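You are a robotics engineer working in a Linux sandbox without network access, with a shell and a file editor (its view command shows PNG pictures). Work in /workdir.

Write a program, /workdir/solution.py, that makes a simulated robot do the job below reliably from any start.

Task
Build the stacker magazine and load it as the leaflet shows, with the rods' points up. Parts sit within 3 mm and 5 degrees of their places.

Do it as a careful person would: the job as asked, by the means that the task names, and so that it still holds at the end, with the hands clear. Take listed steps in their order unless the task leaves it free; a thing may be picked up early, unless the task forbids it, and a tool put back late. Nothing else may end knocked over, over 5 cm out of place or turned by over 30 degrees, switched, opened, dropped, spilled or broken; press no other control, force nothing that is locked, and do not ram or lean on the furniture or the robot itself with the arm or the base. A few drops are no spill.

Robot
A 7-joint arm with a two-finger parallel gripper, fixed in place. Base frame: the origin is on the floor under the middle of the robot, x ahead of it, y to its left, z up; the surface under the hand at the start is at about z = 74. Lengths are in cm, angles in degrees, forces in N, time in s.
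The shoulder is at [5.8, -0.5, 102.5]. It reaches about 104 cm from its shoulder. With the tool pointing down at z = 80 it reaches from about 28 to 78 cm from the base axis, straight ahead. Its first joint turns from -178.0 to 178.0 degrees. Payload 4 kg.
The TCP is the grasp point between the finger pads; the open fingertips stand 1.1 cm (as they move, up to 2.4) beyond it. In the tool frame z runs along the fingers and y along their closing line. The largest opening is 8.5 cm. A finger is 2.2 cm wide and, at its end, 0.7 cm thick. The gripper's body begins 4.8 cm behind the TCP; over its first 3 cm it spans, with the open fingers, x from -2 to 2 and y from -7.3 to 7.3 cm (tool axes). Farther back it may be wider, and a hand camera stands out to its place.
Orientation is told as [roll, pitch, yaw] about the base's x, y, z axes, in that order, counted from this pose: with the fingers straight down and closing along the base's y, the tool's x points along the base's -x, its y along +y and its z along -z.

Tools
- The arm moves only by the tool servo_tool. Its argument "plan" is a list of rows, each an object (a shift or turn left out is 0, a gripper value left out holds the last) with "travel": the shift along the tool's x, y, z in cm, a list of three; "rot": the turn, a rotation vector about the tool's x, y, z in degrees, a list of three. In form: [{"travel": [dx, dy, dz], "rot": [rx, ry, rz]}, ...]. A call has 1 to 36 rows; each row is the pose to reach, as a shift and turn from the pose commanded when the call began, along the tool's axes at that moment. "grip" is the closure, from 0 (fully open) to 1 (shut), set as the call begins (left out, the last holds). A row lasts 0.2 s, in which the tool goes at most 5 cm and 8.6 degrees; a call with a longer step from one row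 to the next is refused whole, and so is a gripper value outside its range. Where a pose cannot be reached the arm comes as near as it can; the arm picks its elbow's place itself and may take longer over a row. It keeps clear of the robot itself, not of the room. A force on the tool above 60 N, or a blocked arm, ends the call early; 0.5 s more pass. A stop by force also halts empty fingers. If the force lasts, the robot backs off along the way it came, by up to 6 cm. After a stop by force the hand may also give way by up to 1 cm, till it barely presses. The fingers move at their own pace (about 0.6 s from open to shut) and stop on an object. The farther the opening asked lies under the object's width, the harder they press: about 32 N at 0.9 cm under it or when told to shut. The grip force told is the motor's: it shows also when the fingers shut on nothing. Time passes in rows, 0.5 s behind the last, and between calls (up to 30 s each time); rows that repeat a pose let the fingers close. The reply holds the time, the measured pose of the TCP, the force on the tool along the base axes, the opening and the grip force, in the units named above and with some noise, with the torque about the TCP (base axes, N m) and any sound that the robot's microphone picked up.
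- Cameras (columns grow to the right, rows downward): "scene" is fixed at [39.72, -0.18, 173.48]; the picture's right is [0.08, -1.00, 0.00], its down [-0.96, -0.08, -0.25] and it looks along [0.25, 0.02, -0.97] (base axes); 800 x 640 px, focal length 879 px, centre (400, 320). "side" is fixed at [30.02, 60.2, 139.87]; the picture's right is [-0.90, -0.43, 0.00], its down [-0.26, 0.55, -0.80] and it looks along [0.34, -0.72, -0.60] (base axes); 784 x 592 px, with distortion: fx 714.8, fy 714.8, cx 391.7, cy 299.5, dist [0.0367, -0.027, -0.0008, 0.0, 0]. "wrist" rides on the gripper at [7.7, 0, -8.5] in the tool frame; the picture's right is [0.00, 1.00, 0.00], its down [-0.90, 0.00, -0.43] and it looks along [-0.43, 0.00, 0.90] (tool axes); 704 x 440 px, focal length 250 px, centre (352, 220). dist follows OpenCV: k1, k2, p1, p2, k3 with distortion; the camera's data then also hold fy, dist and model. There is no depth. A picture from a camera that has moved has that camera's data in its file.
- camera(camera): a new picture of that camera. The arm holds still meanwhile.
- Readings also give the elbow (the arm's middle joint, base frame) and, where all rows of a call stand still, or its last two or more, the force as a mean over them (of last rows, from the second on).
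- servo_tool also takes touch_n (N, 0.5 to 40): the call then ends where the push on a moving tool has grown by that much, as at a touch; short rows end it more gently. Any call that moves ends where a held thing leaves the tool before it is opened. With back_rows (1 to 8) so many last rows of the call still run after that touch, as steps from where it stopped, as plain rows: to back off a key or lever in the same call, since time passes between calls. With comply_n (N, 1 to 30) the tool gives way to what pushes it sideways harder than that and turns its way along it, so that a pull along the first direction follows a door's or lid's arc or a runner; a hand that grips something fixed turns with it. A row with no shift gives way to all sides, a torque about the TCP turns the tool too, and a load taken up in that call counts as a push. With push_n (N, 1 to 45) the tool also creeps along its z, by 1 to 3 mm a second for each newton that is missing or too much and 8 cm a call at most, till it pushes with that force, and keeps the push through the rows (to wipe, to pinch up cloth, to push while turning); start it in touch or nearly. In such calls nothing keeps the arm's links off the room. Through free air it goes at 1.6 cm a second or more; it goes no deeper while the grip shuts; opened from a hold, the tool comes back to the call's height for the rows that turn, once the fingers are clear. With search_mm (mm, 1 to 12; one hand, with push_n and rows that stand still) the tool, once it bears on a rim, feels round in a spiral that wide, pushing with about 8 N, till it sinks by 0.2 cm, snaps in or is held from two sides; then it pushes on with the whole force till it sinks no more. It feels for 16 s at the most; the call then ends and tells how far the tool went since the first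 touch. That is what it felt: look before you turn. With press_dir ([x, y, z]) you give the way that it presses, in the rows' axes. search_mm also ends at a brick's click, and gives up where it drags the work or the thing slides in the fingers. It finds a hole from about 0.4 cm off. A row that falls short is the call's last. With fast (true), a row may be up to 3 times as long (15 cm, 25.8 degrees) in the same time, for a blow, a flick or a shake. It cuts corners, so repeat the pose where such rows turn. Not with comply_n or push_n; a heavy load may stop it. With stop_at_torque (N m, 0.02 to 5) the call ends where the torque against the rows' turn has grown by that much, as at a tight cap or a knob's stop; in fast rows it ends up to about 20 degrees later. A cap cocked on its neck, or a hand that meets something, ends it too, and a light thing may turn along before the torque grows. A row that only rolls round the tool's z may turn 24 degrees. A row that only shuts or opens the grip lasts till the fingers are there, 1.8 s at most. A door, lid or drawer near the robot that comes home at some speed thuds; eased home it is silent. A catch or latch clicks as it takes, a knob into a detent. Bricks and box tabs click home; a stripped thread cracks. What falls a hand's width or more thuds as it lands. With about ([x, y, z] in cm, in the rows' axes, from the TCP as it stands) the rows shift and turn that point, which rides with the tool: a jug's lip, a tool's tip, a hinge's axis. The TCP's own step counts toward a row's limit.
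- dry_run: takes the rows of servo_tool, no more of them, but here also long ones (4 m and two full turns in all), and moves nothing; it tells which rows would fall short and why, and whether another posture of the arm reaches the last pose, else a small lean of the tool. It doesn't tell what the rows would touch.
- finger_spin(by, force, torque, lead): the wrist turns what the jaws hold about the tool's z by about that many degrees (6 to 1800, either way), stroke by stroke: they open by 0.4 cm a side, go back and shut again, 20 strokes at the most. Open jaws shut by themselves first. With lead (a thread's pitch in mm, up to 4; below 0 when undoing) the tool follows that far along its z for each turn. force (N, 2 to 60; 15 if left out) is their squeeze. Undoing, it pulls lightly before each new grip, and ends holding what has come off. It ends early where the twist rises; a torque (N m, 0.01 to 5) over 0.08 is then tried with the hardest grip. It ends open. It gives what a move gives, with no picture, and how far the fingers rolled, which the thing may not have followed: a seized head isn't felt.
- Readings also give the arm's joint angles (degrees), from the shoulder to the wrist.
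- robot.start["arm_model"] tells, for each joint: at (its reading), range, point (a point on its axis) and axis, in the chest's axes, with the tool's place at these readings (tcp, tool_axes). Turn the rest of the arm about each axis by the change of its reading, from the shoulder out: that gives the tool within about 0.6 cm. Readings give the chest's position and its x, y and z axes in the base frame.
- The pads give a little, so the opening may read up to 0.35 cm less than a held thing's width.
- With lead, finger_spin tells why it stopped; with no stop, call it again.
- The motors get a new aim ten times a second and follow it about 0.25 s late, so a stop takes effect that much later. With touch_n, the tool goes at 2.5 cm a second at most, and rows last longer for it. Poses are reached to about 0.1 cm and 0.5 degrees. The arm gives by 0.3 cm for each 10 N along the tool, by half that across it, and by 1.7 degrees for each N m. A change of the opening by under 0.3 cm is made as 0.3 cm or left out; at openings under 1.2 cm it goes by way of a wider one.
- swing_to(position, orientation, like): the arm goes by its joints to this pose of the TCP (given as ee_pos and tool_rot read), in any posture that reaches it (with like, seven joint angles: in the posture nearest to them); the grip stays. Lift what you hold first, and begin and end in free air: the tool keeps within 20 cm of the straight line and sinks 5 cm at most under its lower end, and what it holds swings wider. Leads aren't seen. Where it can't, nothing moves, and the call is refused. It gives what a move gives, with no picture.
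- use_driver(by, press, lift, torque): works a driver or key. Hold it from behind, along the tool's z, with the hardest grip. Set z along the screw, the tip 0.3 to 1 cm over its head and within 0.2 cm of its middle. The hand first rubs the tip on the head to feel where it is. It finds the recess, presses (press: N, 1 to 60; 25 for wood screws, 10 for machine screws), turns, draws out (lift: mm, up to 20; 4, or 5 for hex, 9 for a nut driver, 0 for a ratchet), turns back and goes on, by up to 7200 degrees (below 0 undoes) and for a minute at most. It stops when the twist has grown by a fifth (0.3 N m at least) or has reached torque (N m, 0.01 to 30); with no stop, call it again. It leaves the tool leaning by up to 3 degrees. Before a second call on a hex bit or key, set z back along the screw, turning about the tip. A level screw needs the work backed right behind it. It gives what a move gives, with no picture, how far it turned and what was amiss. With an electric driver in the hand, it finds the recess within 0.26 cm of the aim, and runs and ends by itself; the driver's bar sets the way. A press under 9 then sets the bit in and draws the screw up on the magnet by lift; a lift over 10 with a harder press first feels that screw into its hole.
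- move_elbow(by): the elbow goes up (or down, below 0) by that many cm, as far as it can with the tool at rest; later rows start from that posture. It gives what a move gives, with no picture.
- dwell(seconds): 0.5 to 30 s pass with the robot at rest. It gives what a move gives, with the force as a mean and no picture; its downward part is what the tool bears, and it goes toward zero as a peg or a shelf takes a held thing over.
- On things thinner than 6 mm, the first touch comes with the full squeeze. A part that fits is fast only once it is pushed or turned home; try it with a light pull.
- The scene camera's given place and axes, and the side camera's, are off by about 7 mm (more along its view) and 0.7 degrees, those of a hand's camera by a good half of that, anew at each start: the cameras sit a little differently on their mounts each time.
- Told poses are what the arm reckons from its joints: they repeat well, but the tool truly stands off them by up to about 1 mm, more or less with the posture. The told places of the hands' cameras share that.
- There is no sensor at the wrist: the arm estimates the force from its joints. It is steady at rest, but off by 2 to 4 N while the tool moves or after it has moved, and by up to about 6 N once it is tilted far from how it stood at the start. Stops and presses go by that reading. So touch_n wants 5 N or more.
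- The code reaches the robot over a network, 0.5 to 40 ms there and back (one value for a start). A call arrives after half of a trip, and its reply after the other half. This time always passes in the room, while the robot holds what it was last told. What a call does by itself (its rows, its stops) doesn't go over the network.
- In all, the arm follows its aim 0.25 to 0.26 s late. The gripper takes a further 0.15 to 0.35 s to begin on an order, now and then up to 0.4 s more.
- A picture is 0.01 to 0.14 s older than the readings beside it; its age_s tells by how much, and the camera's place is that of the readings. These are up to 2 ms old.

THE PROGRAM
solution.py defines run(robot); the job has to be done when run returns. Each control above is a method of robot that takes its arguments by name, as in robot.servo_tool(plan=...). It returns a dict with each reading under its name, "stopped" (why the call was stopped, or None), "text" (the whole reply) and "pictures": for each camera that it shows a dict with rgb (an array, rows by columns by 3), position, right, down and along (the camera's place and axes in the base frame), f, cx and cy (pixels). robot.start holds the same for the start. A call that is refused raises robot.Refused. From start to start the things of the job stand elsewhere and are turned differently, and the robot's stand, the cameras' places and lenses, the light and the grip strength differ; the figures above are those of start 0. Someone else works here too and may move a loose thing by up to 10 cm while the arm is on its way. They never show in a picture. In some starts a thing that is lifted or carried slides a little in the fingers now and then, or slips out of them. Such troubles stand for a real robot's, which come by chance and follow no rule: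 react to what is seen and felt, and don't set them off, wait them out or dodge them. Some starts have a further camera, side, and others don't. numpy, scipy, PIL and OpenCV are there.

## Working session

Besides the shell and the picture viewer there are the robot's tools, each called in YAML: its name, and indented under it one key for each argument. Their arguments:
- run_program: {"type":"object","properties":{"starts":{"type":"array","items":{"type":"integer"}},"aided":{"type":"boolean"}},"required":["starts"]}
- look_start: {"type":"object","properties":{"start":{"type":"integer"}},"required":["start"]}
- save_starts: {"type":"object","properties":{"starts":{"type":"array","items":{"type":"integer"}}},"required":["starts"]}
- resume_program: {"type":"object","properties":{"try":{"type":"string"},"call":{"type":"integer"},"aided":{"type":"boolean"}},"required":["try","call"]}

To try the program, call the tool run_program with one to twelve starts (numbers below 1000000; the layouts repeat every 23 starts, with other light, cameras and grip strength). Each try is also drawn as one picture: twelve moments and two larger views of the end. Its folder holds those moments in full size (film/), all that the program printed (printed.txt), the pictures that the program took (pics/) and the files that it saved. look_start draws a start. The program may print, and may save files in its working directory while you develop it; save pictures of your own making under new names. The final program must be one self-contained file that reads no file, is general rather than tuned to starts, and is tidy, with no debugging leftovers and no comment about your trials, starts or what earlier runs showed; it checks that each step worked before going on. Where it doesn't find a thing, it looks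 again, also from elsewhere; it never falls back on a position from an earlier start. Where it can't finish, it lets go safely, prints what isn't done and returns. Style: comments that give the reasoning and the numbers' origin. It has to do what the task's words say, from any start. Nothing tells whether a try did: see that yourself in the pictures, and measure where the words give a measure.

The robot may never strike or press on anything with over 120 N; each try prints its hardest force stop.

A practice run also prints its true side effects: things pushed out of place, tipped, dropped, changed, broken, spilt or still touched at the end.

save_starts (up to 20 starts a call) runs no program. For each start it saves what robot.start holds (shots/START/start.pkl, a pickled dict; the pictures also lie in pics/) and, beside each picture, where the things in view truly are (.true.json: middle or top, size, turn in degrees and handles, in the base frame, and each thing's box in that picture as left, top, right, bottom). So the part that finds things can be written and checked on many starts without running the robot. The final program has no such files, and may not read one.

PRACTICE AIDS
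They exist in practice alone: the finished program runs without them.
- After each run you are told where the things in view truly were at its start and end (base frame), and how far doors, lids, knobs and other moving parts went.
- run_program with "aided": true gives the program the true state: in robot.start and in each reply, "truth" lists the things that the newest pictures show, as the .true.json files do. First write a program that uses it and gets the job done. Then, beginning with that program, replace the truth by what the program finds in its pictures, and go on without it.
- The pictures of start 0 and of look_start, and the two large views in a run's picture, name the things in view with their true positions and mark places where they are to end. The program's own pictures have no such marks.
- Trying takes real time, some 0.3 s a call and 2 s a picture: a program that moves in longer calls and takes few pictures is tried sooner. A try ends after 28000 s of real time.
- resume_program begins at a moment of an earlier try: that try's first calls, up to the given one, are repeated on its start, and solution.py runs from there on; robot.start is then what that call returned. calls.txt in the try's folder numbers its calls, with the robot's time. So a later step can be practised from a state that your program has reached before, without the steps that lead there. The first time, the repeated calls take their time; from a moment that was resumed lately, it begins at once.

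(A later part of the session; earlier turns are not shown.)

View /workdir/runs/003_start21/pics/000_side.png

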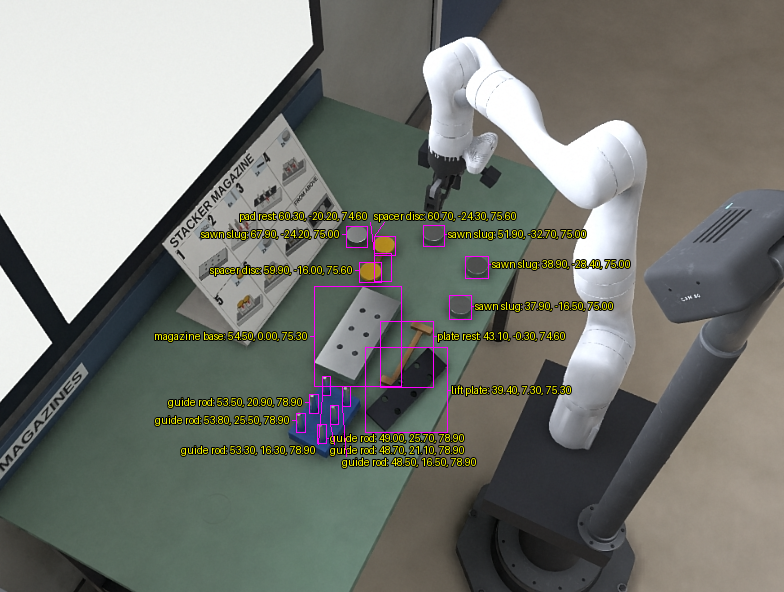

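View /workdir/runs/003_start21/pics/000_wrist.png

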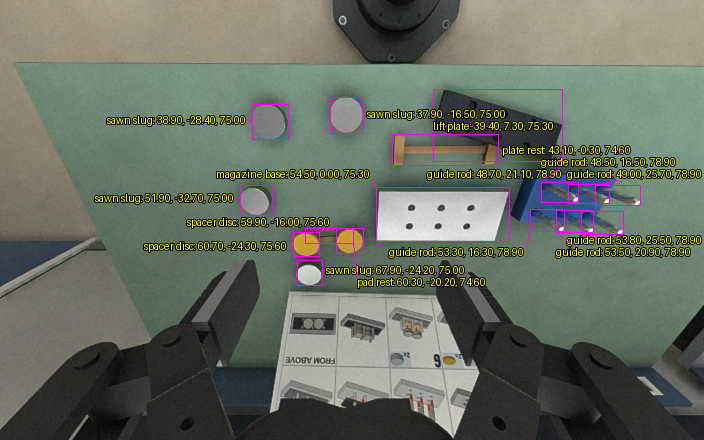

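```bash
cd /workdir; cat > tmp/lib0.py <<'E'
import numpy as np, pickle, time
from scipy.spatial.transform import Rotation as Rot
R0=np.diag([-1.,1,-1])
def rpy(r): return Rot.from_euler('xyz',r,degrees=True).as_matrix()@R0
class Arm:
    def __init__(s,robot):
        s.r=robot; s.take(robot.start); s.log=[]
    def take(s,rep):
        s.rep=rep; s.p=np.array(rep['ee_pos'],float); s.R=rpy(rep['tool_rot']); return rep
    def rows(s,p,R,step=4.5,rstep=8):
        d=s.R.T@(np.array(p,float)-s.p); rv=Rot.from_matrix(s.R.T@R).as_rotvec(degrees=True)
        n=int(max(1,np.ceil(np.linalg.norm(d)/step),np.ceil(np.linalg.norm(rv)/rstep)))
        return [{'travel':list(map(float,d*k/n)),'rot':list(map(float,rv*k/n))} for k in range(1,n+1)]
    def go(s,p,R,step=4.5,**kw):
        t=time.time()
        rep=s.take(s.r.servo_tool(plan=s.rows(p,R,step),**kw))
        print('go',np.round(p,2),'->',rep['ee_pos'],rep['tool_rot'],rep['stopped'],rep['contact_force'],rep['gripper_width'],rep['joint angles'],list(rep.get('pictures',{})),'t',rep['t'])
        return rep
    def shot(s,cam='wrist'):
        rep=s.r.camera(camera=cam); s.log.append({k:v for k,v in rep.items()}); return rep
    def save(s,name='log.pkl'):
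        import copy
        out=[]
        for r in s.log:
            d=dict(r); d['pictures']={c:dict(p) for c,p in r['pictures'].items()}; out.append(d)
        pickle.dump(out,open(name,'wb'))
E
cat tmp/lib0.py > solution.py; cat >> solution.py <<'E'
def run(robot):
    a=Arm(robot)
    print(dir(robot))
    B=np.array([59.5,5.0,76.6])
    r=a.go([56,5,100],rpy([0,0,0])); print(r['text']); print({k:type(v) for k,v in r.items()}, type(r['pictures']))
    r=a.shot(); print(r['text']); print(r.keys())
    for yaw,p in [(0,[62,5,90]),(0,[63,5,81]),(90,[59.5,8,88]),(-90,[59.5,2,88]),(0,[61,31,92]),(0,[61,31,87]),(0,[74,3,85]),(0,[62,-20,85]),(0,[52,-15,82])]:
        a.go([a.p[0],a.p[1],max(a.p[2],92)],a.R)
        a.go([p[0],p[1],max(p[2],92)],rpy([0,0,yaw]))
        a.go(p,rpy([0,0,yaw])); a.go(p,rpy([0,0,yaw])); a.shot()
    print(robot.dry_run(plan=a.rows([87,-20,76],rpy([0,0,0]),step=100))['text'])
    print(robot.dry_run(plan=a.rows([87,-20,76],rpy([0,-30,0]),step=100,rstep=100)))
    a.save()
E
```

```text
(no output)
```

run_program:
  starts: [1]
  aided: true

```text
start 1: the program ran to its end; ended at 48 s after 49 calls; force stops 0; side effects: none; picture: runs/004_start1/film.png
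truly, at the start (base frame, cm): guide rod middle [59.0, 36.0, 78.9], turned -101.0 degrees; guide rod middle [58.1, 31.5, 78.9], turned -101.0 degrees; guide rod middle [57.2, 27.0, 78.9], turned -101.0 degrees; guide rod middle [63.7, 35.1, 78.9], turned -101.0 degrees; guide rod middle [62.8, 30.6, 78.9], turned -101.0 degrees; guide rod middle [61.9, 26.0, 78.9], turned -101.0 degrees; lift plate middle [72.2, 2.8, 74.4], turned -78.0 degrees; sawn slug middle [42.4, -13.8, 75.0], turned -49.0 degrees; sawn slug middle [41.6, -25.6, 75.0], turned 93.0 degrees; spacer disc middle [60.9, -18.7, 75.6], turned -101.0 degrees; sawn slug middle [51.5, -15.3, 75.0], turned 45.0 degrees; sawn slug middle [72.8, -18.6, 75.0], turned 24.0 degrees; spacer disc middle [59.3, -27.0, 75.6], turned -101.0 degrees; pad rest middle [60.1, -22.9, 74.6], turned -101.0 degrees; plate rest middle [47.5, 5.0, 74.6], turned -90.0 degrees; magazine base middle [59.5, 5.0, 75.3], turned -90.0 degrees
truly, at the end (base frame, cm): guide rod middle [59.0, 36.0, 78.9], turned -101.0 degrees; guide rod middle [58.1, 31.5, 78.9], turned -101.0 degrees; guide rod middle [57.2, 27.0, 78.9], turned -101.0 degrees; guide rod middle [63.7, 35.1, 78.9], turned -101.0 degrees; guide rod middle [62.8, 30.6, 78.9], turned -101.0 degrees; guide rod middle [61.9, 26.0, 78.9], turned -101.0 degrees; lift plate middle [72.2, 2.8, 74.4], turned -78.0 degrees; sawn slug middle [42.4, -13.8, 75.0], turned -49.0 degrees; sawn slug middle [41.6, -25.6, 75.0], turned 93.0 degrees; spacer disc middle [60.9, -18.7, 75.6], turned -101.0 degrees; sawn slug middle [51.5, -15.3, 75.0], turned 45.0 degrees; sawn slug middle [72.8, -18.6, 75.0], turned 24.0 degrees; spacer disc middle [59.3, -27.0, 75.6], turned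 -101.0 degrees; pad rest middle [60.1, -22.9, 74.6], turned -101.0 degrees; plate rest middle [47.5, 5.0, 74.6], turned -90.0 degrees; magazine base middle [59.5, 5.0, 75.3], turned -90.0 degrees
-14.98, 82.05] [0.1, -0.3, 0.3] None [-0.9, 1.3, 0.7] 8.51 [-49.0, 51.6, -53.6, 95.6, 47.7, 58.1, 159.3] [] t 47.8
would fall short: row 1 (row 1: joint 7 at its end (1 is at the shoulder); short by 13.9 cm and 0.0 degrees; no clear posture reaches the last pose from here)
{'stopped': None, 'text': 'every row is in reach', 'every row is in reach': '', 'truth': [{'name': 'guide rod', 'centre': [59.0, 36.0, 78.9], 'size': [1.2, 1.2, 8.6], 'yaw': -101.0, 'tilt': 0, 'foot_top_z': [74.6, 83.2]}, {'name': 'guide rod', 'centre': [58.1, 31.5, 78.9], 'size': [1.2, 1.2, 8.6], 'yaw': -101.0, 'tilt': 0, 'foot_top_z': [74.6, 83.2]}, {'name': 'guide rod', 'centre': [57.2, 27.0, 78.9], 'size': [1.2, 1.2, 8.6], 'yaw': -101.0, 'tilt': 0, 'foot_top_z': [74.6, 83.2]}, {'name': 'guide rod', 'centre': [63.7, 35.1, 78.9], 'size': [1.2, 1.2, 8.6], 'yaw': -101.0, 'tilt': 0, 'foot_top_z': [74.6, 83.2]}, {'name': 'guide rod', 'centre': [62.8, 30.6, 78.9], 'size': [1.2, 1.2, 8.6], 'yaw': -101.0, 'tilt': 0, 'foot_top_z': [74.6, 83.2]}, {'name': 'guide rod', 'centre': [61.9, 26.0, 78.9], 'size': [1.2, 1.2, 8.6], 'yaw': -101.0, 'tilt': 0, 'foot_top_z': [74.6, 83.2]}, {'name': 'lift plate', 'centre': [72.2, 2.8, 74.4], 'size': [20.0, 5.7, 0.8], 'yaw': -78.0, 'tilt': 0, 'foot_top_z': [74.0, 74.8]}, {'name': 'sawn slug', 'centre': [42.4, -13.8, 75.0], 'size': [5.0, 5.0, 2.0], 'yaw': -49.0, 'tilt': 0, 'foot_top_z': [74.0, 76.0]}, {'name': 'sawn slug', 'centre': [41.6, -25.6, 75.0], 'size': [5.0, 5.0, 2.0], 'yaw': 93.0, 'tilt': 0, 'foot_top_z': [74.0, 76.0]}, {'name': 'spacer disc', 'centre': [60.9, -18.7, 75.6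], 'size': [5.0, 5.0, 0.8], 'yaw': -101.0, 'tilt': 0, 'foot_top_z': [75.2, 76.0]}, {'name': 'sawn slug', 'centre': [51.5, -15.3, 75.0], 'size': [5.0, 5.0, 2.0], 'yaw': 45.0, 'tilt': 0, 'foot_top_z': [74.0, 76.0]}, {'name': 'sawn slug', 'centre': [72.8, -18.6, 75.0], 'size': [5.0, 5.0, 2.0], 'yaw': 24.0, 'tilt': 0, 'foot_top_z': [74.0, 76.0]}, {'name': 'spacer disc', 'centre': [59.3, -27.0, 75.6], 'size': [5.0, 5.0, 0.8], 'yaw': -101.0, 'tilt': 0, 'foot_top_z': [75.2, 76.0]}, {'name': 'pad rest', 'centre': [60.1, -22.9, 74.6], 'size': [10.0, 3.8, 1.2], 'yaw': -101.0, 'tilt': 0, 'foot_top_z': [74.0, 75.2]}, {'name': 'plate rest', 'centre': [47.5, 5.0, 74.6], 'size': [16.8, 4.8, 1.2], 'yaw': -90.0, 'tilt': 0, 'foot_top_z': [74.0, 75.2]}, {'name': 'magazine base', 'centre': [59.5, 5.0, 75.3], 'size': [22.0, 9.6, 2.6], 'yaw': -90.0, 'tilt': 0, 'foot_top_z': [74.0, 76.6]}], 'pictures': {}}
```

```bash
cd /workdir/runs/004_start1; ls . pics; head -5 calls.txt; cut -c1-220 printed.txt | head -90
```

```text
.:
calls.txt
film
film.png
log.pkl
pics
printed.txt
solution.py

pics:
000_scene.json
000_scene.png
000_side.json
000_side.png
000_wrist.json
000_wrist.png
002_wrist.json
002_wrist.png
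008_wrist.json
008_wrist.png
013_wrist.json
013_wrist.png
019_wrist.json
019_wrist.png
025_wrist.json
025_wrist.png
031_wrist.json
031_wrist.png
036_wrist.json
036_wrist.png
043_wrist.json
043_wrist.png
049_wrist.json
049_wrist.png
055_wrist.json
055_wrist.png
1 2.0 s servo_tool
2 2.0 s camera
3 2.7 s servo_tool
4 4.0 s servo_tool
5 4.7 s servo_tool
['Refused', '__class__', '__delattr__', '__dict__', '__dir__', '__doc__', '__eq__', '__firstlineno__', '__format__', '__ge__', '__getattr__', '__getattribute__', '__getstate__', '__gt__', '__hash__', '__init__', '__init_
go [ 56   5 100] -> [56.02, 5.06, 99.94] [-0.2, 0.0, -0.1] None [-0.1, 1.4, 1.0] 8.51 [26.1, 30.5, 34.2, 78.3, -16.9, 76.2, -171.7] [] t 2.0
t: 2.0
ee_pos: [56.02, 5.06, 99.94]
tool_rot: [-0.2, 0.0, -0.1]
contact_force: [-0.1, 1.4, 1.0]
torque: [-0.07, 0.03, -0.2]
gripper_width: 8.51
gripper_force: 0.0
joint angles: [26.1, 30.5, 34.2, 78.3, -16.9, 76.2, -171.7]
elbow: [25.69, 9.0, 138.5]
joints allow a turn about the tool's z of: [40.0, -360.0]
chest position: [-0.01, 0.02, 102.47]
chest axes: [[1.0, 0.0, 0.0], [0.0, 1.0, 0.0], [0.0, 0.0, 1.0]]
{'stopped': <class 'NoneType'>, 'text': <class 'str'>, 't': <class 'float'>, 'ee_pos': <class 'list'>, 'tool_rot': <class 'list'>, 'contact_force': <class 'list'>, 'torque': <class 'list'>, 'gripper_width': <class 'float
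taken
dict_keys(['stopped', 'text', 'taken', 'truth', 'pictures'])
go [56.02  5.06 99.94] -> [55.99, 5.01, 99.99] [0.0, -0.1, 0.0] None [0.3, 0.1, 0.8] 8.51 [25.9, 30.4, 34.1, 78.5, -17.0, 76.1, -171.5] [] t 2.7
go [62  5 92] -> [62.02, 5.02, 91.99] [0.0, 0.1, 0.0] None [1.6, -0.8, 1.4] 8.51 [21.5, 42.3, 31.8, 72.6, -22.0, 71.2, -169.4] [] t 4.0
go [62  5 90] -> [61.98, 4.97, 89.98] [0.0, 0.1, 0.0] None [1.0, 1.9, -0.3] 8.51 [21.5, 43.4, 31.5, 74.5, -22.7, 68.3, -168.7] [] t 4.7
go [62  5 90] -> [61.97, 4.97, 90.01] [0.0, 0.1, 0.0] None [1.1, 2.1, -0.1] 8.51 [21.5, 43.4, 31.5, 74.5, -22.7, 68.3, -168.7] [] t 5.4
go [61.97  4.97 92.  ] -> [61.97, 4.99, 92.07] [0.0, 0.0, 0.0] None [0.6, -0.5, 0.5] 8.51 [21.6, 42.2, 32.0, 72.8, -22.1, 71.1, -169.3] [] t 6.2
go [63  5 92] -> [62.99, 5.03, 91.94] [0.0, 0.1, 0.0] None [-0.6, 1.9, -0.4] 8.51 [20.9, 43.6, 31.8, 70.0, -22.4, 72.4, -169.6] [] t 6.9
go [63  5 81] -> [63.11, 4.97, 80.98] [0.0, -0.1, 0.0] None [-0.9, -0.2, -0.1] 8.51 [20.2, 51.1, 29.4, 77.4, -26.6, 58.3, -166.1] [] t 8.0
go [63  5 81] -> [63.02, 5.05, 80.96] [0.0, -0.1, 0.0] None [0.4, -1.4, -1.6] 8.51 [20.4, 50.9, 29.4, 77.7, -26.6, 58.1, -166.0] [] t 8.8
go [63.02  5.05 92.  ] -> [62.97, 5.03, 92.12] [0.0, -0.2, 0.0] None [-0.8, -0.3, -0.9] 8.51 [20.8, 43.2, 31.4, 70.4, -22.0, 72.0, -169.8] [] t 9.9
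go [59.5  8.  92. ] -> [59.49, 7.99, 91.99] [-0.1, -0.1, 90.2] None [-0.1, 0.0, 0.4] 8.51 [14.1, 37.2, 10.1, 77.7, -6.8, 65.6, -92.9] [] t 12.8
go [59.5  8.  88. ] -> [59.47, 8.01, 88.02] [0.1, 0.2, 89.6] None [-0.7, 0.1, 1.3] 8.51 [14.4, 39.9, 10.3, 80.7, -7.3, 60.2, -93.2] [] t 13.6
go [59.5  8.  88. ] -> [59.58, 8.01, 87.94] [0.1, 0.3, 90.1] None [1.3, -1.5, 1.9] 8.51 [14.3, 40.1, 10.2, 80.4, -7.2, 60.3, -92.8] [] t 14.3
go [59.58  8.01 92.  ] -> [59.56, 7.95, 91.99] [-0.1, -0.1, 90.1] None [0.7, 1.1, -1.6] 8.51 [14.2, 37.3, 10.5, 77.5, -7.1, 65.7, -92.8] [] t 15.0
go [59.5  2.  92. ] -> [59.5, 1.98, 92.0] [-0.1, -0.2, -89.8] None [0.4, 1.4, 1.7] 8.51 [-17.0, 41.6, -35.4, 77.4, 24.6, 68.8, 69.7] [] t 20.3
go [59.5  2.  88. ] -> [59.51, 2.0, 88.06] [0.1, 0.2, -89.9] None [1.4, -0.9, 0.0] 8.51 [-16.9, 43.9, -34.3, 81.0, 25.9, 62.8, 68.5] [] t 21.2
go [59.5  2.  88. ] -> [59.47, 2.02, 87.9] [-0.2, -0.3, -90.4] None [-1.4, -1.5, 0.2] 8.51 [-16.4, 44.2, -33.9, 80.8, 26.1, 63.2, 67.8] [] t 21.9
go [59.47  2.02 92.  ] -> [59.46, 1.96, 92.09] [-0.1, 0.0, -90.4] None [-0.1, -0.3, 0.4] 8.51 [-17.0, 41.4, -35.0, 77.4, 24.1, 68.7, 69.6] [] t 22.6
go [61 31 92] -> [60.87, 31.06, 91.96] [-0.2, 0.2, 0.3] None [-0.5, 1.7, -1.5] 8.51 [12.7, 58.4, -50.5, 50.1, 41.2, 85.7, 131.1] [] t 25.6
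go [61 31 92] -> [61.11, 30.95, 91.96] [0.3, -0.1, -0.4] None [-0.2, 2.0, 0.6] 8.51 [12.2, 58.2, -50.6, 50.5, 41.1, 85.0, 130.6] [] t 26.3
go [61 31 92] -> [60.96, 31.09, 92.03] [-0.1, 0.2, 0.2] None [-0.7, 1.4, 1.3] 8.51 [12.8, 58.4, -50.5, 49.8, 41.1, 85.8, 131.2] [] t 27.0
go [60.96 31.09 92.03] -> [60.97, 31.06, 92.04] [-0.1, 0.2, 0.2] None [-0.6, 1.3, 1.4] 8.51 [12.7, 58.4, -50.5, 49.8, 41.1, 85.9, 131.2] [] t 27.8
go [61 31 92] -> [60.99, 30.92, 91.96] [0.0, -0.3, 0.1] None [-0.2, 1.9, 2.2] 8.51 [12.4, 58.0, -50.5, 51.0, 41.3, 84.9, 130.7] [] t 28.5
go [61 31 87] -> [60.99, 31.09, 87.03] [-0.1, -0.3, 0.1] None [0.7, -1.0, 1.0] 8.51 [11.8, 60.7, -49.1, 55.3, 42.4, 79.0, 129.0] [] t 29.4
go [61 31 87] -> [60.97, 30.96, 86.97] [0.2, 0.2, 0.2] None [1.2, -0.9, -0.7] 8.51 [11.5, 60.8, -49.3, 55.2, 42.1, 79.1, 129.4] [] t 30.1
go [60.97 30.96 92.  ] -> [60.99, 31.02, 92.01] [0.3, 0.2, 0.2] None [1.8, -0.3, -1.1] 8.51 [12.6, 58.1, -49.9, 50.2, 40.3, 85.2, 131.5] [] t 31.1
go [74  3 92] -> [73.82, 2.97, 92.08] [-0.3, 0.1, -0.6] None [-0.4, -0.3, -1.7] 8.51 [-6.8, 65.4, -48.4, 29.3, 43.2, 94.1, 164.8] [] t 33.9
go [74  3 85] -> [74.03, 2.96, 85.05] [0.0, -0.1, 0.0] None [0.7, 1.0, -0.5] 8.51 [-9.7, 68.8, -49.9, 37.8, 45.7, 85.2, 161.6] [] t 34.8
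go [74  3 85] -> [73.99, 2.95, 84.95] [0.0, -0.1, 0.0] None [1.3, 1.8, -0.3] 8.51 [-9.8, 68.8, -49.9, 38.1, 45.7, 85.0, 161.6] [] t 36.3
go [73.99  2.95 92.  ] -> [73.96, 3.0, 92.06] [0.0, -0.1, 0.0] None [0.5, -0.4, 1.0] 8.51 [-7.1, 65.6, -49.6, 29.1, 44.1, 94.1, 165.3] [] t 37.4
go [ 62 -20  92] -> [62.22, -19.94, 91.99] [0.1, 0.3, 0.2] None [-0.9, 0.4, 0.8] 8.51 [-40.9, 55.2, -54.2, 60.8, 42.2, 82.2, 175.5] [] t 39.8
go [ 62 -20  85] -> [62.01, -20.21, 85.03] [-0.1, 0.1, 0.2] None [-0.5, 1.6, 0.6] 8.51 [-42.3, 59.4, -53.2, 67.2, 46.0, 73.9, 172.3] [] t 41.5
go [ 62 -20  85] -> [61.95, -19.92, 84.99] [-0.1, 0.1, -0.2] None [1.1, 0.7, 0.5] 8.51 [-42.1, 59.3, -53.0, 67.6, 45.9, 73.6, 171.5] [] t 42.2
go [ 61.95 -19.92  92.  ] -> [61.94, -19.93, 91.86] [-0.1, 0.1, -0.3] None [-0.2, 0.0, 0.0] 8.51 [-41.5, 54.9, -54.7, 62.1, 42.6, 81.5, 174.5] [] t 43.9
go [ 52 -15  92] -> [52.06, -15.1, 92.1] [0.3, -0.2, 0.2] None [0.3, 0.9, -1.7] 8.51 [-51.5, 43.8, -59.0, 88.5, 38.8, 70.0, 166.3] [] t 45.8
go [ 52 -15  82] -> [51.91, -15.0, 81.93] [-0.3, 0.0, -0.2] None [-1.3, 1.1, 0.5] 8.51 [-48.5, 51.5, -53.1, 95.7, 47.9, 58.2, 158.5] [] t 47.1
go [ 52 -15  82] -> [52.03, -14.98, 82.05] [0.1, -0.3, 0.3] None [-0.9, 1.3, 0.7] 8.51 [-49.0, 51.6, -53.6, 95.6, 47.7, 58.1, 159.3] [] t 47.8
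would fall short: row 1 (row 1: joint 7 at its end (1 is at the shoulder); short by 13.9 cm and 0.0 degrees; no clear posture reaches the last pose from here)
{'stopped': None, 'text': 'every row is in reach', 'every row is in reach': '', 'truth': [{'name': 'guide rod', 'centre': [59.0, 36.0, 78.9], 'size': [1.2, 1.2, 8.6], 'yaw': -101.0, 'tilt': 0, 'foot_top_z': [74.6, 83.2]}
```

```bash
cd /workdir; cat > tmp/mont.py <<'E'
import sys,cv2,numpy as np
out=sys.argv[1]; cols=int(sys.argv[2]); sc=float(sys.argv[3]); fs=sys.argv[4:]
ims=[]
for f in fs:
    im=cv2.imread(f); im=cv2.resize(im,None,fx=sc,fy=sc,interpolation=cv2.INTER_AREA if sc<1 else cv2.INTER_CUBIC)
    cv2.putText(im,f.split('/')[-1][:-4],(5,18),0,0.55,(0,255,255),1); ims.append(im)
h=max(i.shape[0] for i in ims); w=max(i.shape[1] for i in ims)
rows=(len(ims)+cols-1)//cols
M=np.zeros((rows*h,cols*w,3),np.uint8)
for k,i in enumerate(ims): M[k//cols*h:k//cols*h+i.shape[0],k%cols*w:k%cols*w+i.shape[1]]=i
cv2.imwrite(out,M)
E
P=runs/004_start1/pics; python3 tmp/mont.py tmp/a.png 2 1.3 $P/008_wrist.png $P/013_wrist.png $P/031_wrist.png $P/036_wrist.png $P/043_wrist.png $P/055_wrist.png
```

```text
(no output)
```

View /workdir/tmp/a.png

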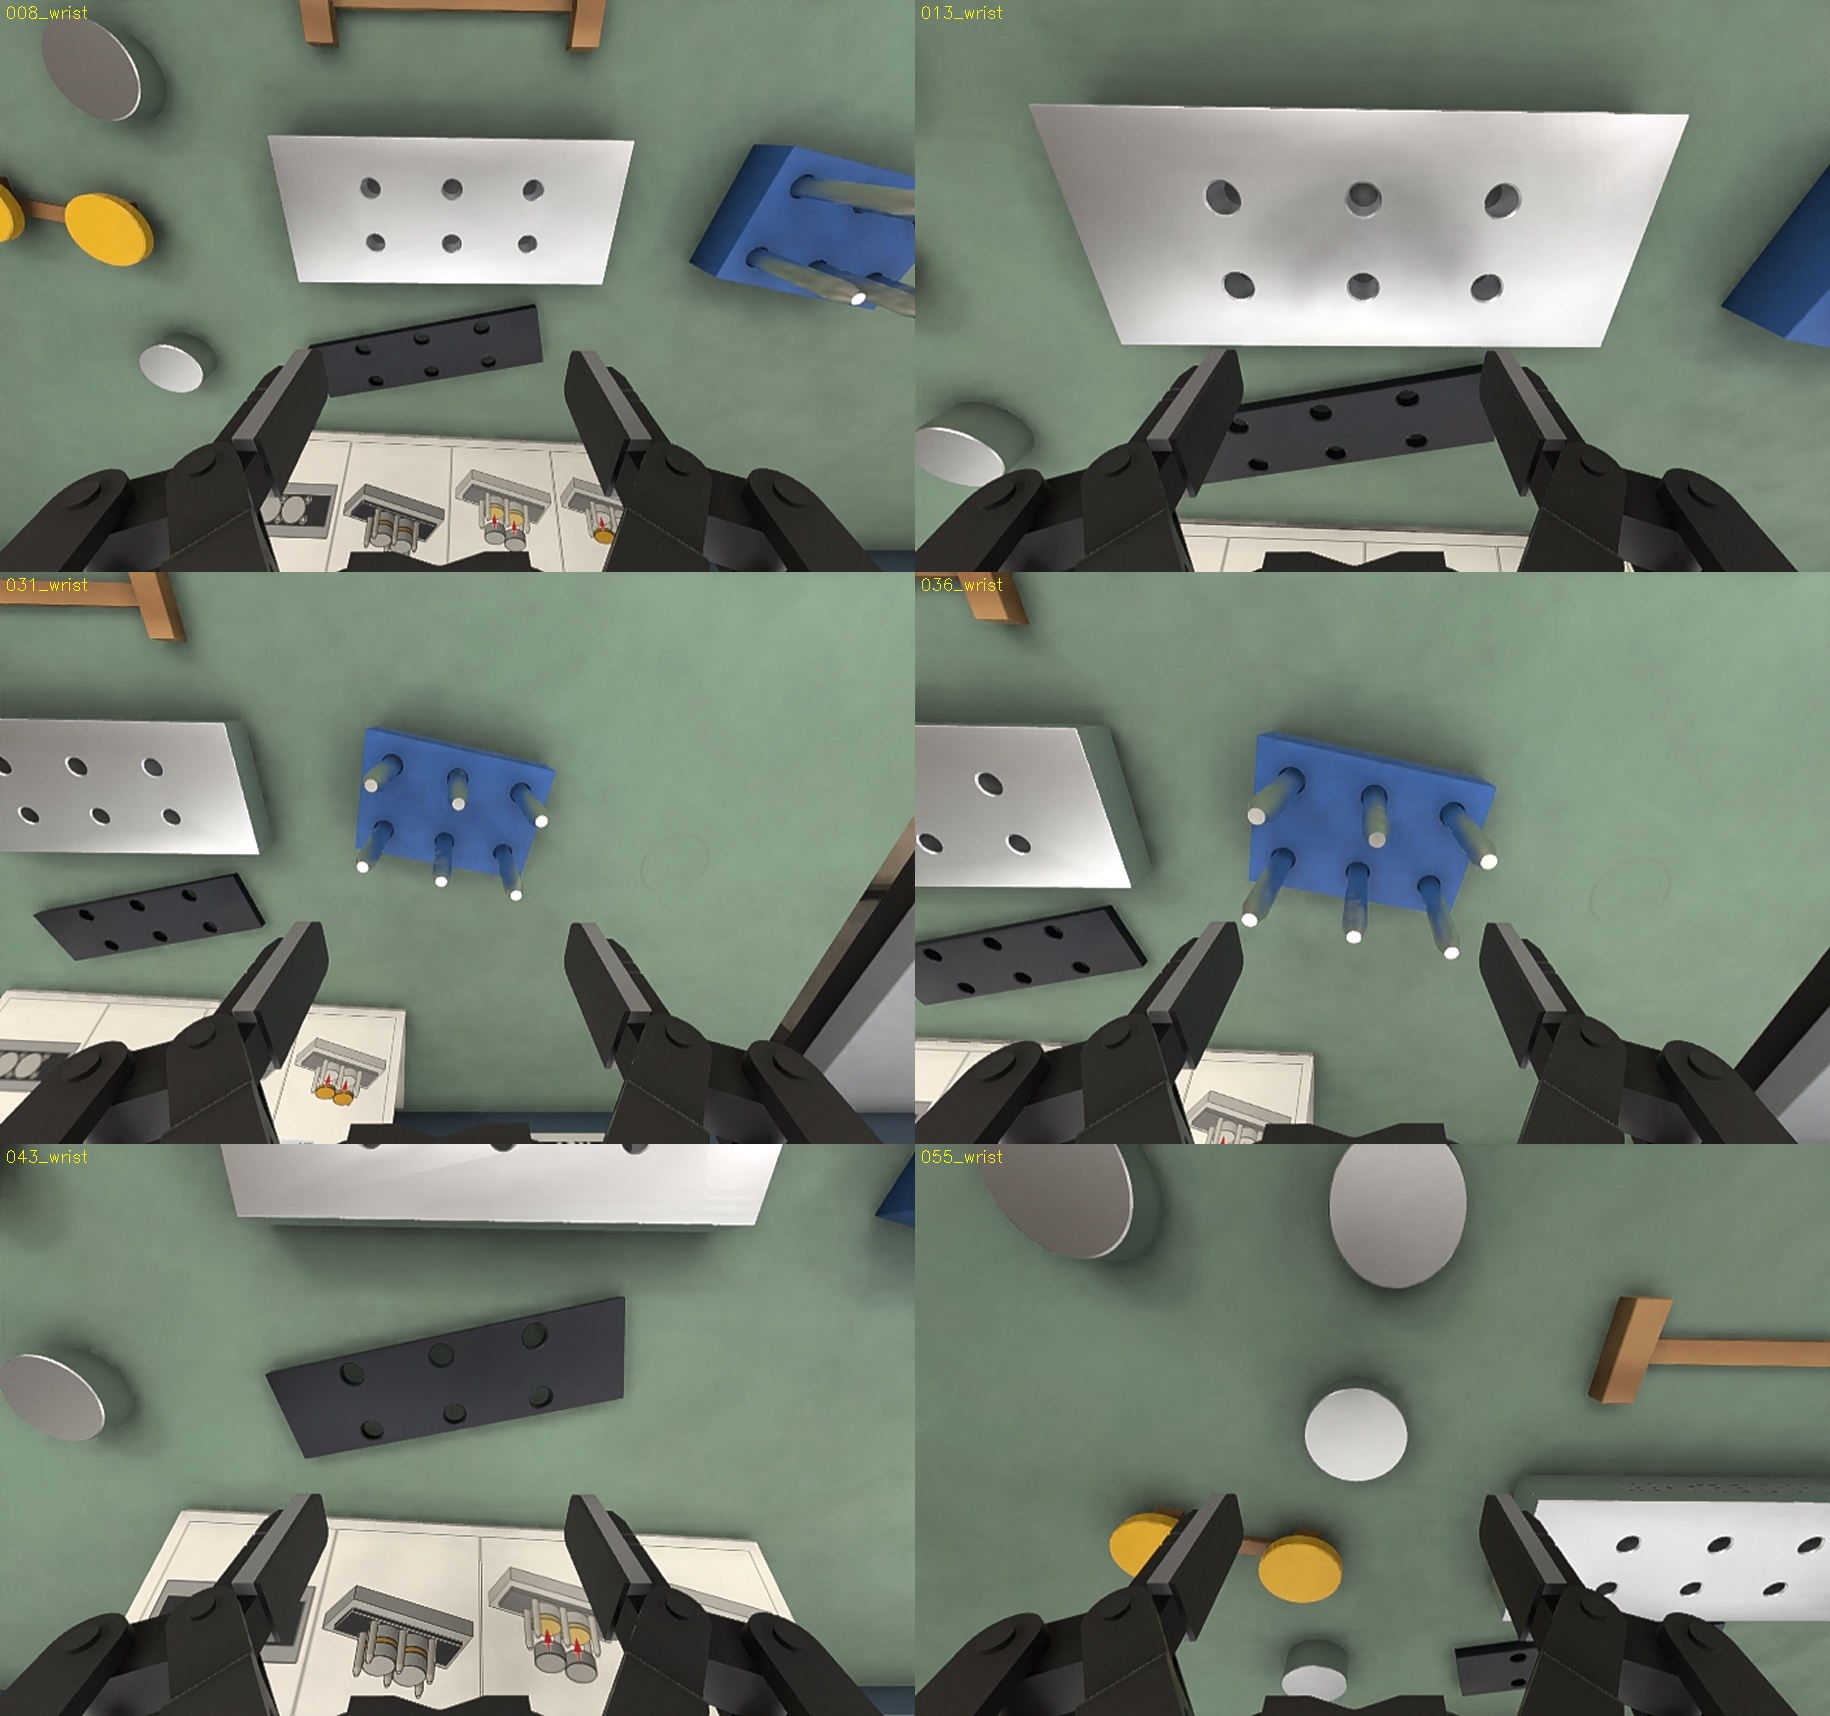

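```bash
cd /workdir; P=runs/004_start1/pics; python3 -c "
import cv2,numpy as np
a=cv2.imread('$P/013_wrist.png')[120:245,210:380]
b=cv2.imread('$P/036_wrist.png')[150:305,240:450]
c=cv2.imread('$P/008_wrist.png')[120:245,590:704]
d=cv2.imread('$P/043_wrist.png')[110:250,300:490]
z=lambda i:cv2.resize(i,None,fx=4.5,fy=4.5,interpolation=cv2.INTER_CUBIC)
M=np.zeros((1340,1720,3),np.uint8)
for im,(y,x) in zip((a,b,c,d),((0,0),(0,770),(700,0),(700,770))):
    im=z(im); M[y:y+im.shape[0],x:x+im.shape[1]]=im
cv2.imwrite('tmp/a.png',M)
"
```

```text
(no output)
```

View /workdir/tmp/a.png

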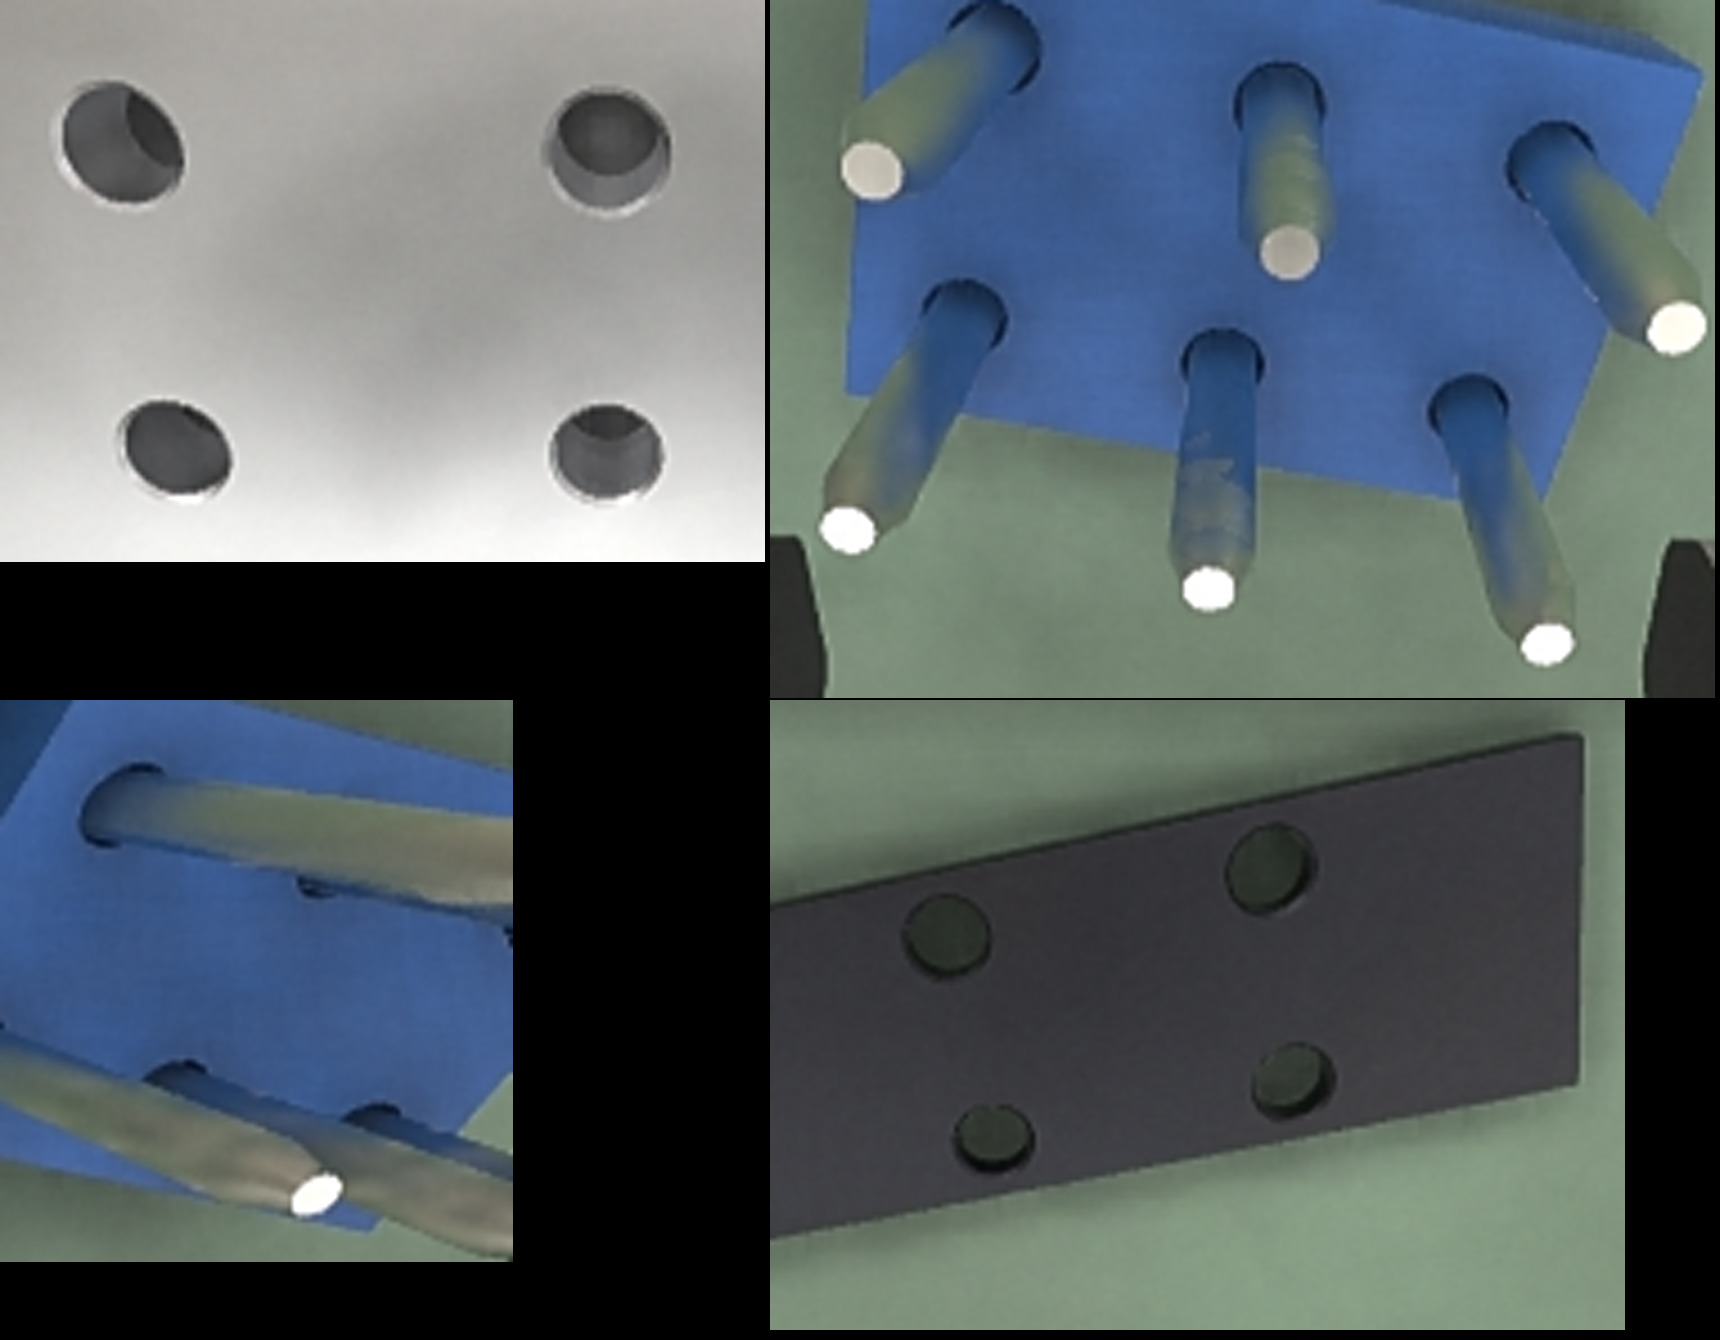

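```bash
cd /workdir; cat > tmp/geo.py <<'E'
import numpy as np,pickle,cv2
from scipy.spatial.transform import Rotation as Rot
from scipy.optimize import least_squares
from scipy.ndimage import map_coordinates,gaussian_filter
log=pickle.load(open('runs/004_start1/log.pkl','rb'))
pics=[l['pictures']['wrist'] for l in log]
def proj(p,P,m):
    A=np.array([p['right'],p['down'],p['along']])
    c=(P-p['position'])@A.T
    c=(c-m[:3])@Rot.from_rotvec(m[3:6],degrees=True).as_matrix()
    return c[:,:2]/c[:,2:]*p['f']+[p['cx']-.5,p['cy']-.5]
def model(b):
    x,y,z,yaw,L,W,px,py,r=b
    t=np.linspace(-.9,.9,25); pts=[];nr=[];k=[]
    for s in(-1,1):
        pts+=[(a*L/2,s*W/2,0) for a in t]; nr+=[(0,s,0)]*25
        pts+=[(s*L/2,a*W/2,0) for a in t]; nr+=[(s,0,0)]*25
    k=[0]*100
    for i in(-1,0,1):
        for j in(-.5,.5):
            for a in np.arange(16)*np.pi/8:
                pts.append((i*px+r*np.cos(a),j*py+r*np.sin(a),-0.07)); nr.append((-np.cos(a),-np.sin(a),0)); k.append(1)
    R=Rot.from_euler('z',yaw,degrees=True).as_matrix()
    return np.array(pts)@R.T+[x,y,z],np.array(nr)@R.T,np.array(k)
def edges(p,P,N,m,w):
    g=gaussian_filter(p['rgb'].astype(float).mean(2),.6)
    u=proj(p,P,m); T=np.cross([0,0,1],N); t=proj(p,P+.01*T,m)-u; t/=np.linalg.norm(t,axis=1)[:,None]
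    n=np.c_[t[:,1],-t[:,0]]; n*=np.sign(((proj(p,P+.01*N,m)-u)*n).sum(1))[:,None]
    s=np.arange(-w,w+.01,.25); q=u[:,None]+s[None,:,None]*n[:,None]
    v=map_coordinates(g,[q[...,1],q[...,0]],order=3,cval=np.nan) if 0 else map_coordinates(g,[q[...,1],q[...,0]],order=3,mode='nearest')
    d=-(v[:,4:]-v[:,:-4]); i=d.argmax(1); ok=(d.max(1)>8)&(i>0)&(i<d.shape[1]-1)&(u[:,0]>3)&(u[:,0]<700)&(u[:,1]>3)&(u[:,1]<262)
    i=np.clip(i,1,d.shape[1]-2); r=np.arange(len(i)); a,b,c=d[r,i-1],d[r,i],d[r,i+1]
    off=s[i+2]+.25*.5*(a-c)/(a-2*b+c-1e-9)
    return u+off[:,None]*n,n,ok
m=np.zeros(6); b=np.array([59.5,5,76.6,90,22,9.6,5.3,3.7,.62]); V=pics[:5]
for w in(12,8,4,2.5,2):
    P,N,k=model(b); E=[edges(p,P,N,m,w) for p in V]
    def res(x,split=False):
        P,N,k=model(np.r_[x[6:8],76.6,x[8:]]); o=[((proj(p,P,x[:6])-e)*n).sum(1)[ok&((k==0)|(w<5))] for p,(e,n,ok) in zip(V,E)]
        return o if split else np.concatenate(o+[(x[9:11]-[22,9.6])*(100 if w>5 else .1)])
    s=least_squares(res,np.r_[m,b[:2],b[3:]],loss='soft_l1',f_scale=.3); m=s.x[:6]; b=np.r_[s.x[6:8],76.6,s.x[8:]]
    print(w,m.round(3),b.round(3),[(len(o),round(float(np.median(abs(o))),2)) for o in res(s.x,True)])
# per-view base
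for p in V:
    P,N,k=model(b); e,n,ok=edges(p,P,N,m,3)
    f=lambda x:((proj(p,model(np.r_[x,b[4:]])[0],m)-e)*n).sum(1)[ok]
    s=least_squares(f,b[:4],loss='soft_l1',f_scale=.3); print(s.x.round(3),np.median(abs(s.fun)).round(3))
def top(p,z,c,size,res):
    g=(np.arange(int(size/res))+.5)*res-size/2
    X,Y=np.meshgrid(c[0]+g,c[1]-g); u=proj(p,np.c_[X.ravel(),Y.ravel(),np.full(X.size,z)],m).reshape(*X.shape,2).astype('f4')
    return cv2.remap(p['rgb'][...,::-1].copy(),u[...,0],u[...,1],cv2.INTER_CUBIC)
cv2.imwrite('tmp/a.png',np.hstack([top(pics[7],74.8,(72.2,2.8),22,.025),top(pics[6],83.2,(60.4,31),22,.025)]))
np.save('tmp/m1.npy',m)
E
python3 tmp/geo.py
```

```text
12 [ 0.122 -0.154  0.517 -0.116  0.685  1.044] [59.451  5.249 76.6   88.528 22.     9.594  5.3    3.7    0.62 ] [(100, 0.14), (100, 0.16), (50, 0.22), (48, 0.11), (48, 0.14)]
8 [ 0.227 -0.168  0.558 -0.139  0.505  0.517] [59.451  5.196 76.6   88.904 21.997  9.576  5.3    3.7    0.62 ] [(100, 0.17), (100, 0.25), (75, 0.2), (46, 0.08), (46, 0.11)]
4 [ 0.243 -0.175  0.609 -0.083  0.514  0.234] [59.442  5.182 76.6   89.177 21.912  9.545  5.184  3.601  0.633] [(196, 0.14), (196, 0.25), (169, 0.25), (142, 0.25), (136, 0.29)]
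2.5 [ 0.259 -0.179  0.605 -0.09   0.502  0.096] [59.441  5.179 76.6   89.3   21.916  9.548  5.183  3.6    0.638] [(196, 0.15), (196, 0.27), (169, 0.28), (142, 0.23), (139, 0.28)]
2 [ 0.265 -0.178  0.605 -0.087  0.5    0.058] [59.441  5.18  76.6   89.339 21.918  9.548  5.183  3.6    0.637] [(196, 0.14), (196, 0.27), (167, 0.27), (142, 0.22), (136, 0.28)]
[59.428  5.184 76.639 89.386] 0.132
[59.419  5.178 76.585 89.359] 0.144
[59.443  5.188 76.604 89.302] 0.23
[59.455  5.185 76.596 89.358] 0.169
[59.444  5.125 76.584 89.308] 0.183
```

```bash
cd /workdir; cat > tmp/lib0.py <<'E'
import numpy as np, pickle, time
from scipy.spatial.transform import Rotation as Rot
R0=np.diag([-1.,1,-1])
def rpy(r): return Rot.from_euler('xyz',r,degrees=True).as_matrix()@R0
def ori(yaw,tilt=0): return rpy([0,0,yaw])@Rot.from_euler('y',tilt,degrees=True).as_matrix()
class Arm:
    def __init__(s,robot):
        s.r=robot; s.take(robot.start); s.log=[]; s.cp=s.p.copy(); s.cR=s.R.copy()
    def take(s,rep):
        s.rep=rep; s.p=np.array(rep['ee_pos'],float); s.R=rpy(rep['tool_rot']); return rep
    def rows(s,p,R,step=4.5,rstep=8):
        d=s.cR.T@(np.array(p,float)-s.cp); rv=Rot.from_matrix(s.cR.T@R).as_rotvec(degrees=True)
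        n=int(max(1,np.ceil(np.linalg.norm(d)/step),np.ceil(np.linalg.norm(rv)/rstep)))
        return [{'travel':list(map(float,d*k/n)),'rot':list(map(float,rv*k/n))} for k in range(1,n+1)]
    def err(s): return f"{(s.p-s.cp).round(2)} {Rot.from_matrix(s.R@s.cR.T).as_rotvec(degrees=True).round(2)}"
    def go(s,p,R=None,step=4.5,hold=0,q=False,**kw):
        if R is None: R=s.cR
        rows=s.rows(p,R,step); rows+=[rows[-1]]*hold
        rep=s.take(s.r.servo_tool(plan=rows,**kw))
        s.cp=np.array(p,float); s.cR=R
        if not q: print('go',np.round(p,2),'err',s.err(),rep['stopped'],'F',rep['contact_force'],'w',rep['gripper_width'],rep['gripper_force'],'j',np.round(rep['joint angles']).astype(int),'t',rep['t'])
        if rep['stopped']: s.cp=s.p.copy()
        return rep
    def grip(s,g):
        rep=s.take(s.r.servo_tool(plan=[{}],grip=g)); print('grip',g,rep['gripper_width'],rep['gripper_force'],'F',rep['contact_force'],s.err(),rep['t']); return rep
    def shot(s,cam='wrist'):
        rep=s.r.camera(camera=cam); d=dict(rep); d['rep']={k:v for k,v in s.rep.items() if k not in('pictures','truth')}; s.log.append(d); return rep
    def save(s,name='log.pkl'):
        pickle.dump(s.log,open(name,'wb'))
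E
cat tmp/lib0.py > solution.py; cat >> solution.py <<'E'
def run(robot):
    a=Arm(robot)
    B=np.array([59.5,5.0,76.6])
    a.go([52,5,96],ori(90))
    for yaw,tilt,d,z in [(90,0,(0,3),84),(90,0,(-8,3),86),(90,0,(8,3),86),(135,0,(-2,2),84),(180,0,(-3,0),84),(180,0,(-3,9),86),(180,0,(-3,-9),86),(180,20,(0,0),84),(180,-20,(-8,0),84),(225,0,(-2,-2),84),(270,0,(0,-3),84),(270,0,(0,-3),94)]:
        a.go([B[0]+d[0],B[1]+d[1],z],ori(yaw,tilt))
        a.take(robot.dwell(seconds=0.5)); print('   dwell',a.err())
        a.shot()
    a.go([59,5,90],ori(180))
    for d in [(0.03,0,0),(0.03,0,0),(0.03,0,0),(0.03,0,0),(-0.03,0,0),(-0.03,0,0),(-0.03,0,0),(-0.03,0,0),(0,.05,0),(0,.05,0),(0,.05,0),(0,-.05,0),(0,-.05,0),(0,-.05,0),(0,0,-.5),(0,0,-.5),(0,0,-.5),(0,0,-2),(0,0,-2),(0,0,3)]:
        a.go(a.cp+d)
    for g in (0.2,0.33,0.41,0.6,0.7,0.86,1.0):
        a.grip(g); a.shot()
    a.save()
E
```

```text
(no output)
```

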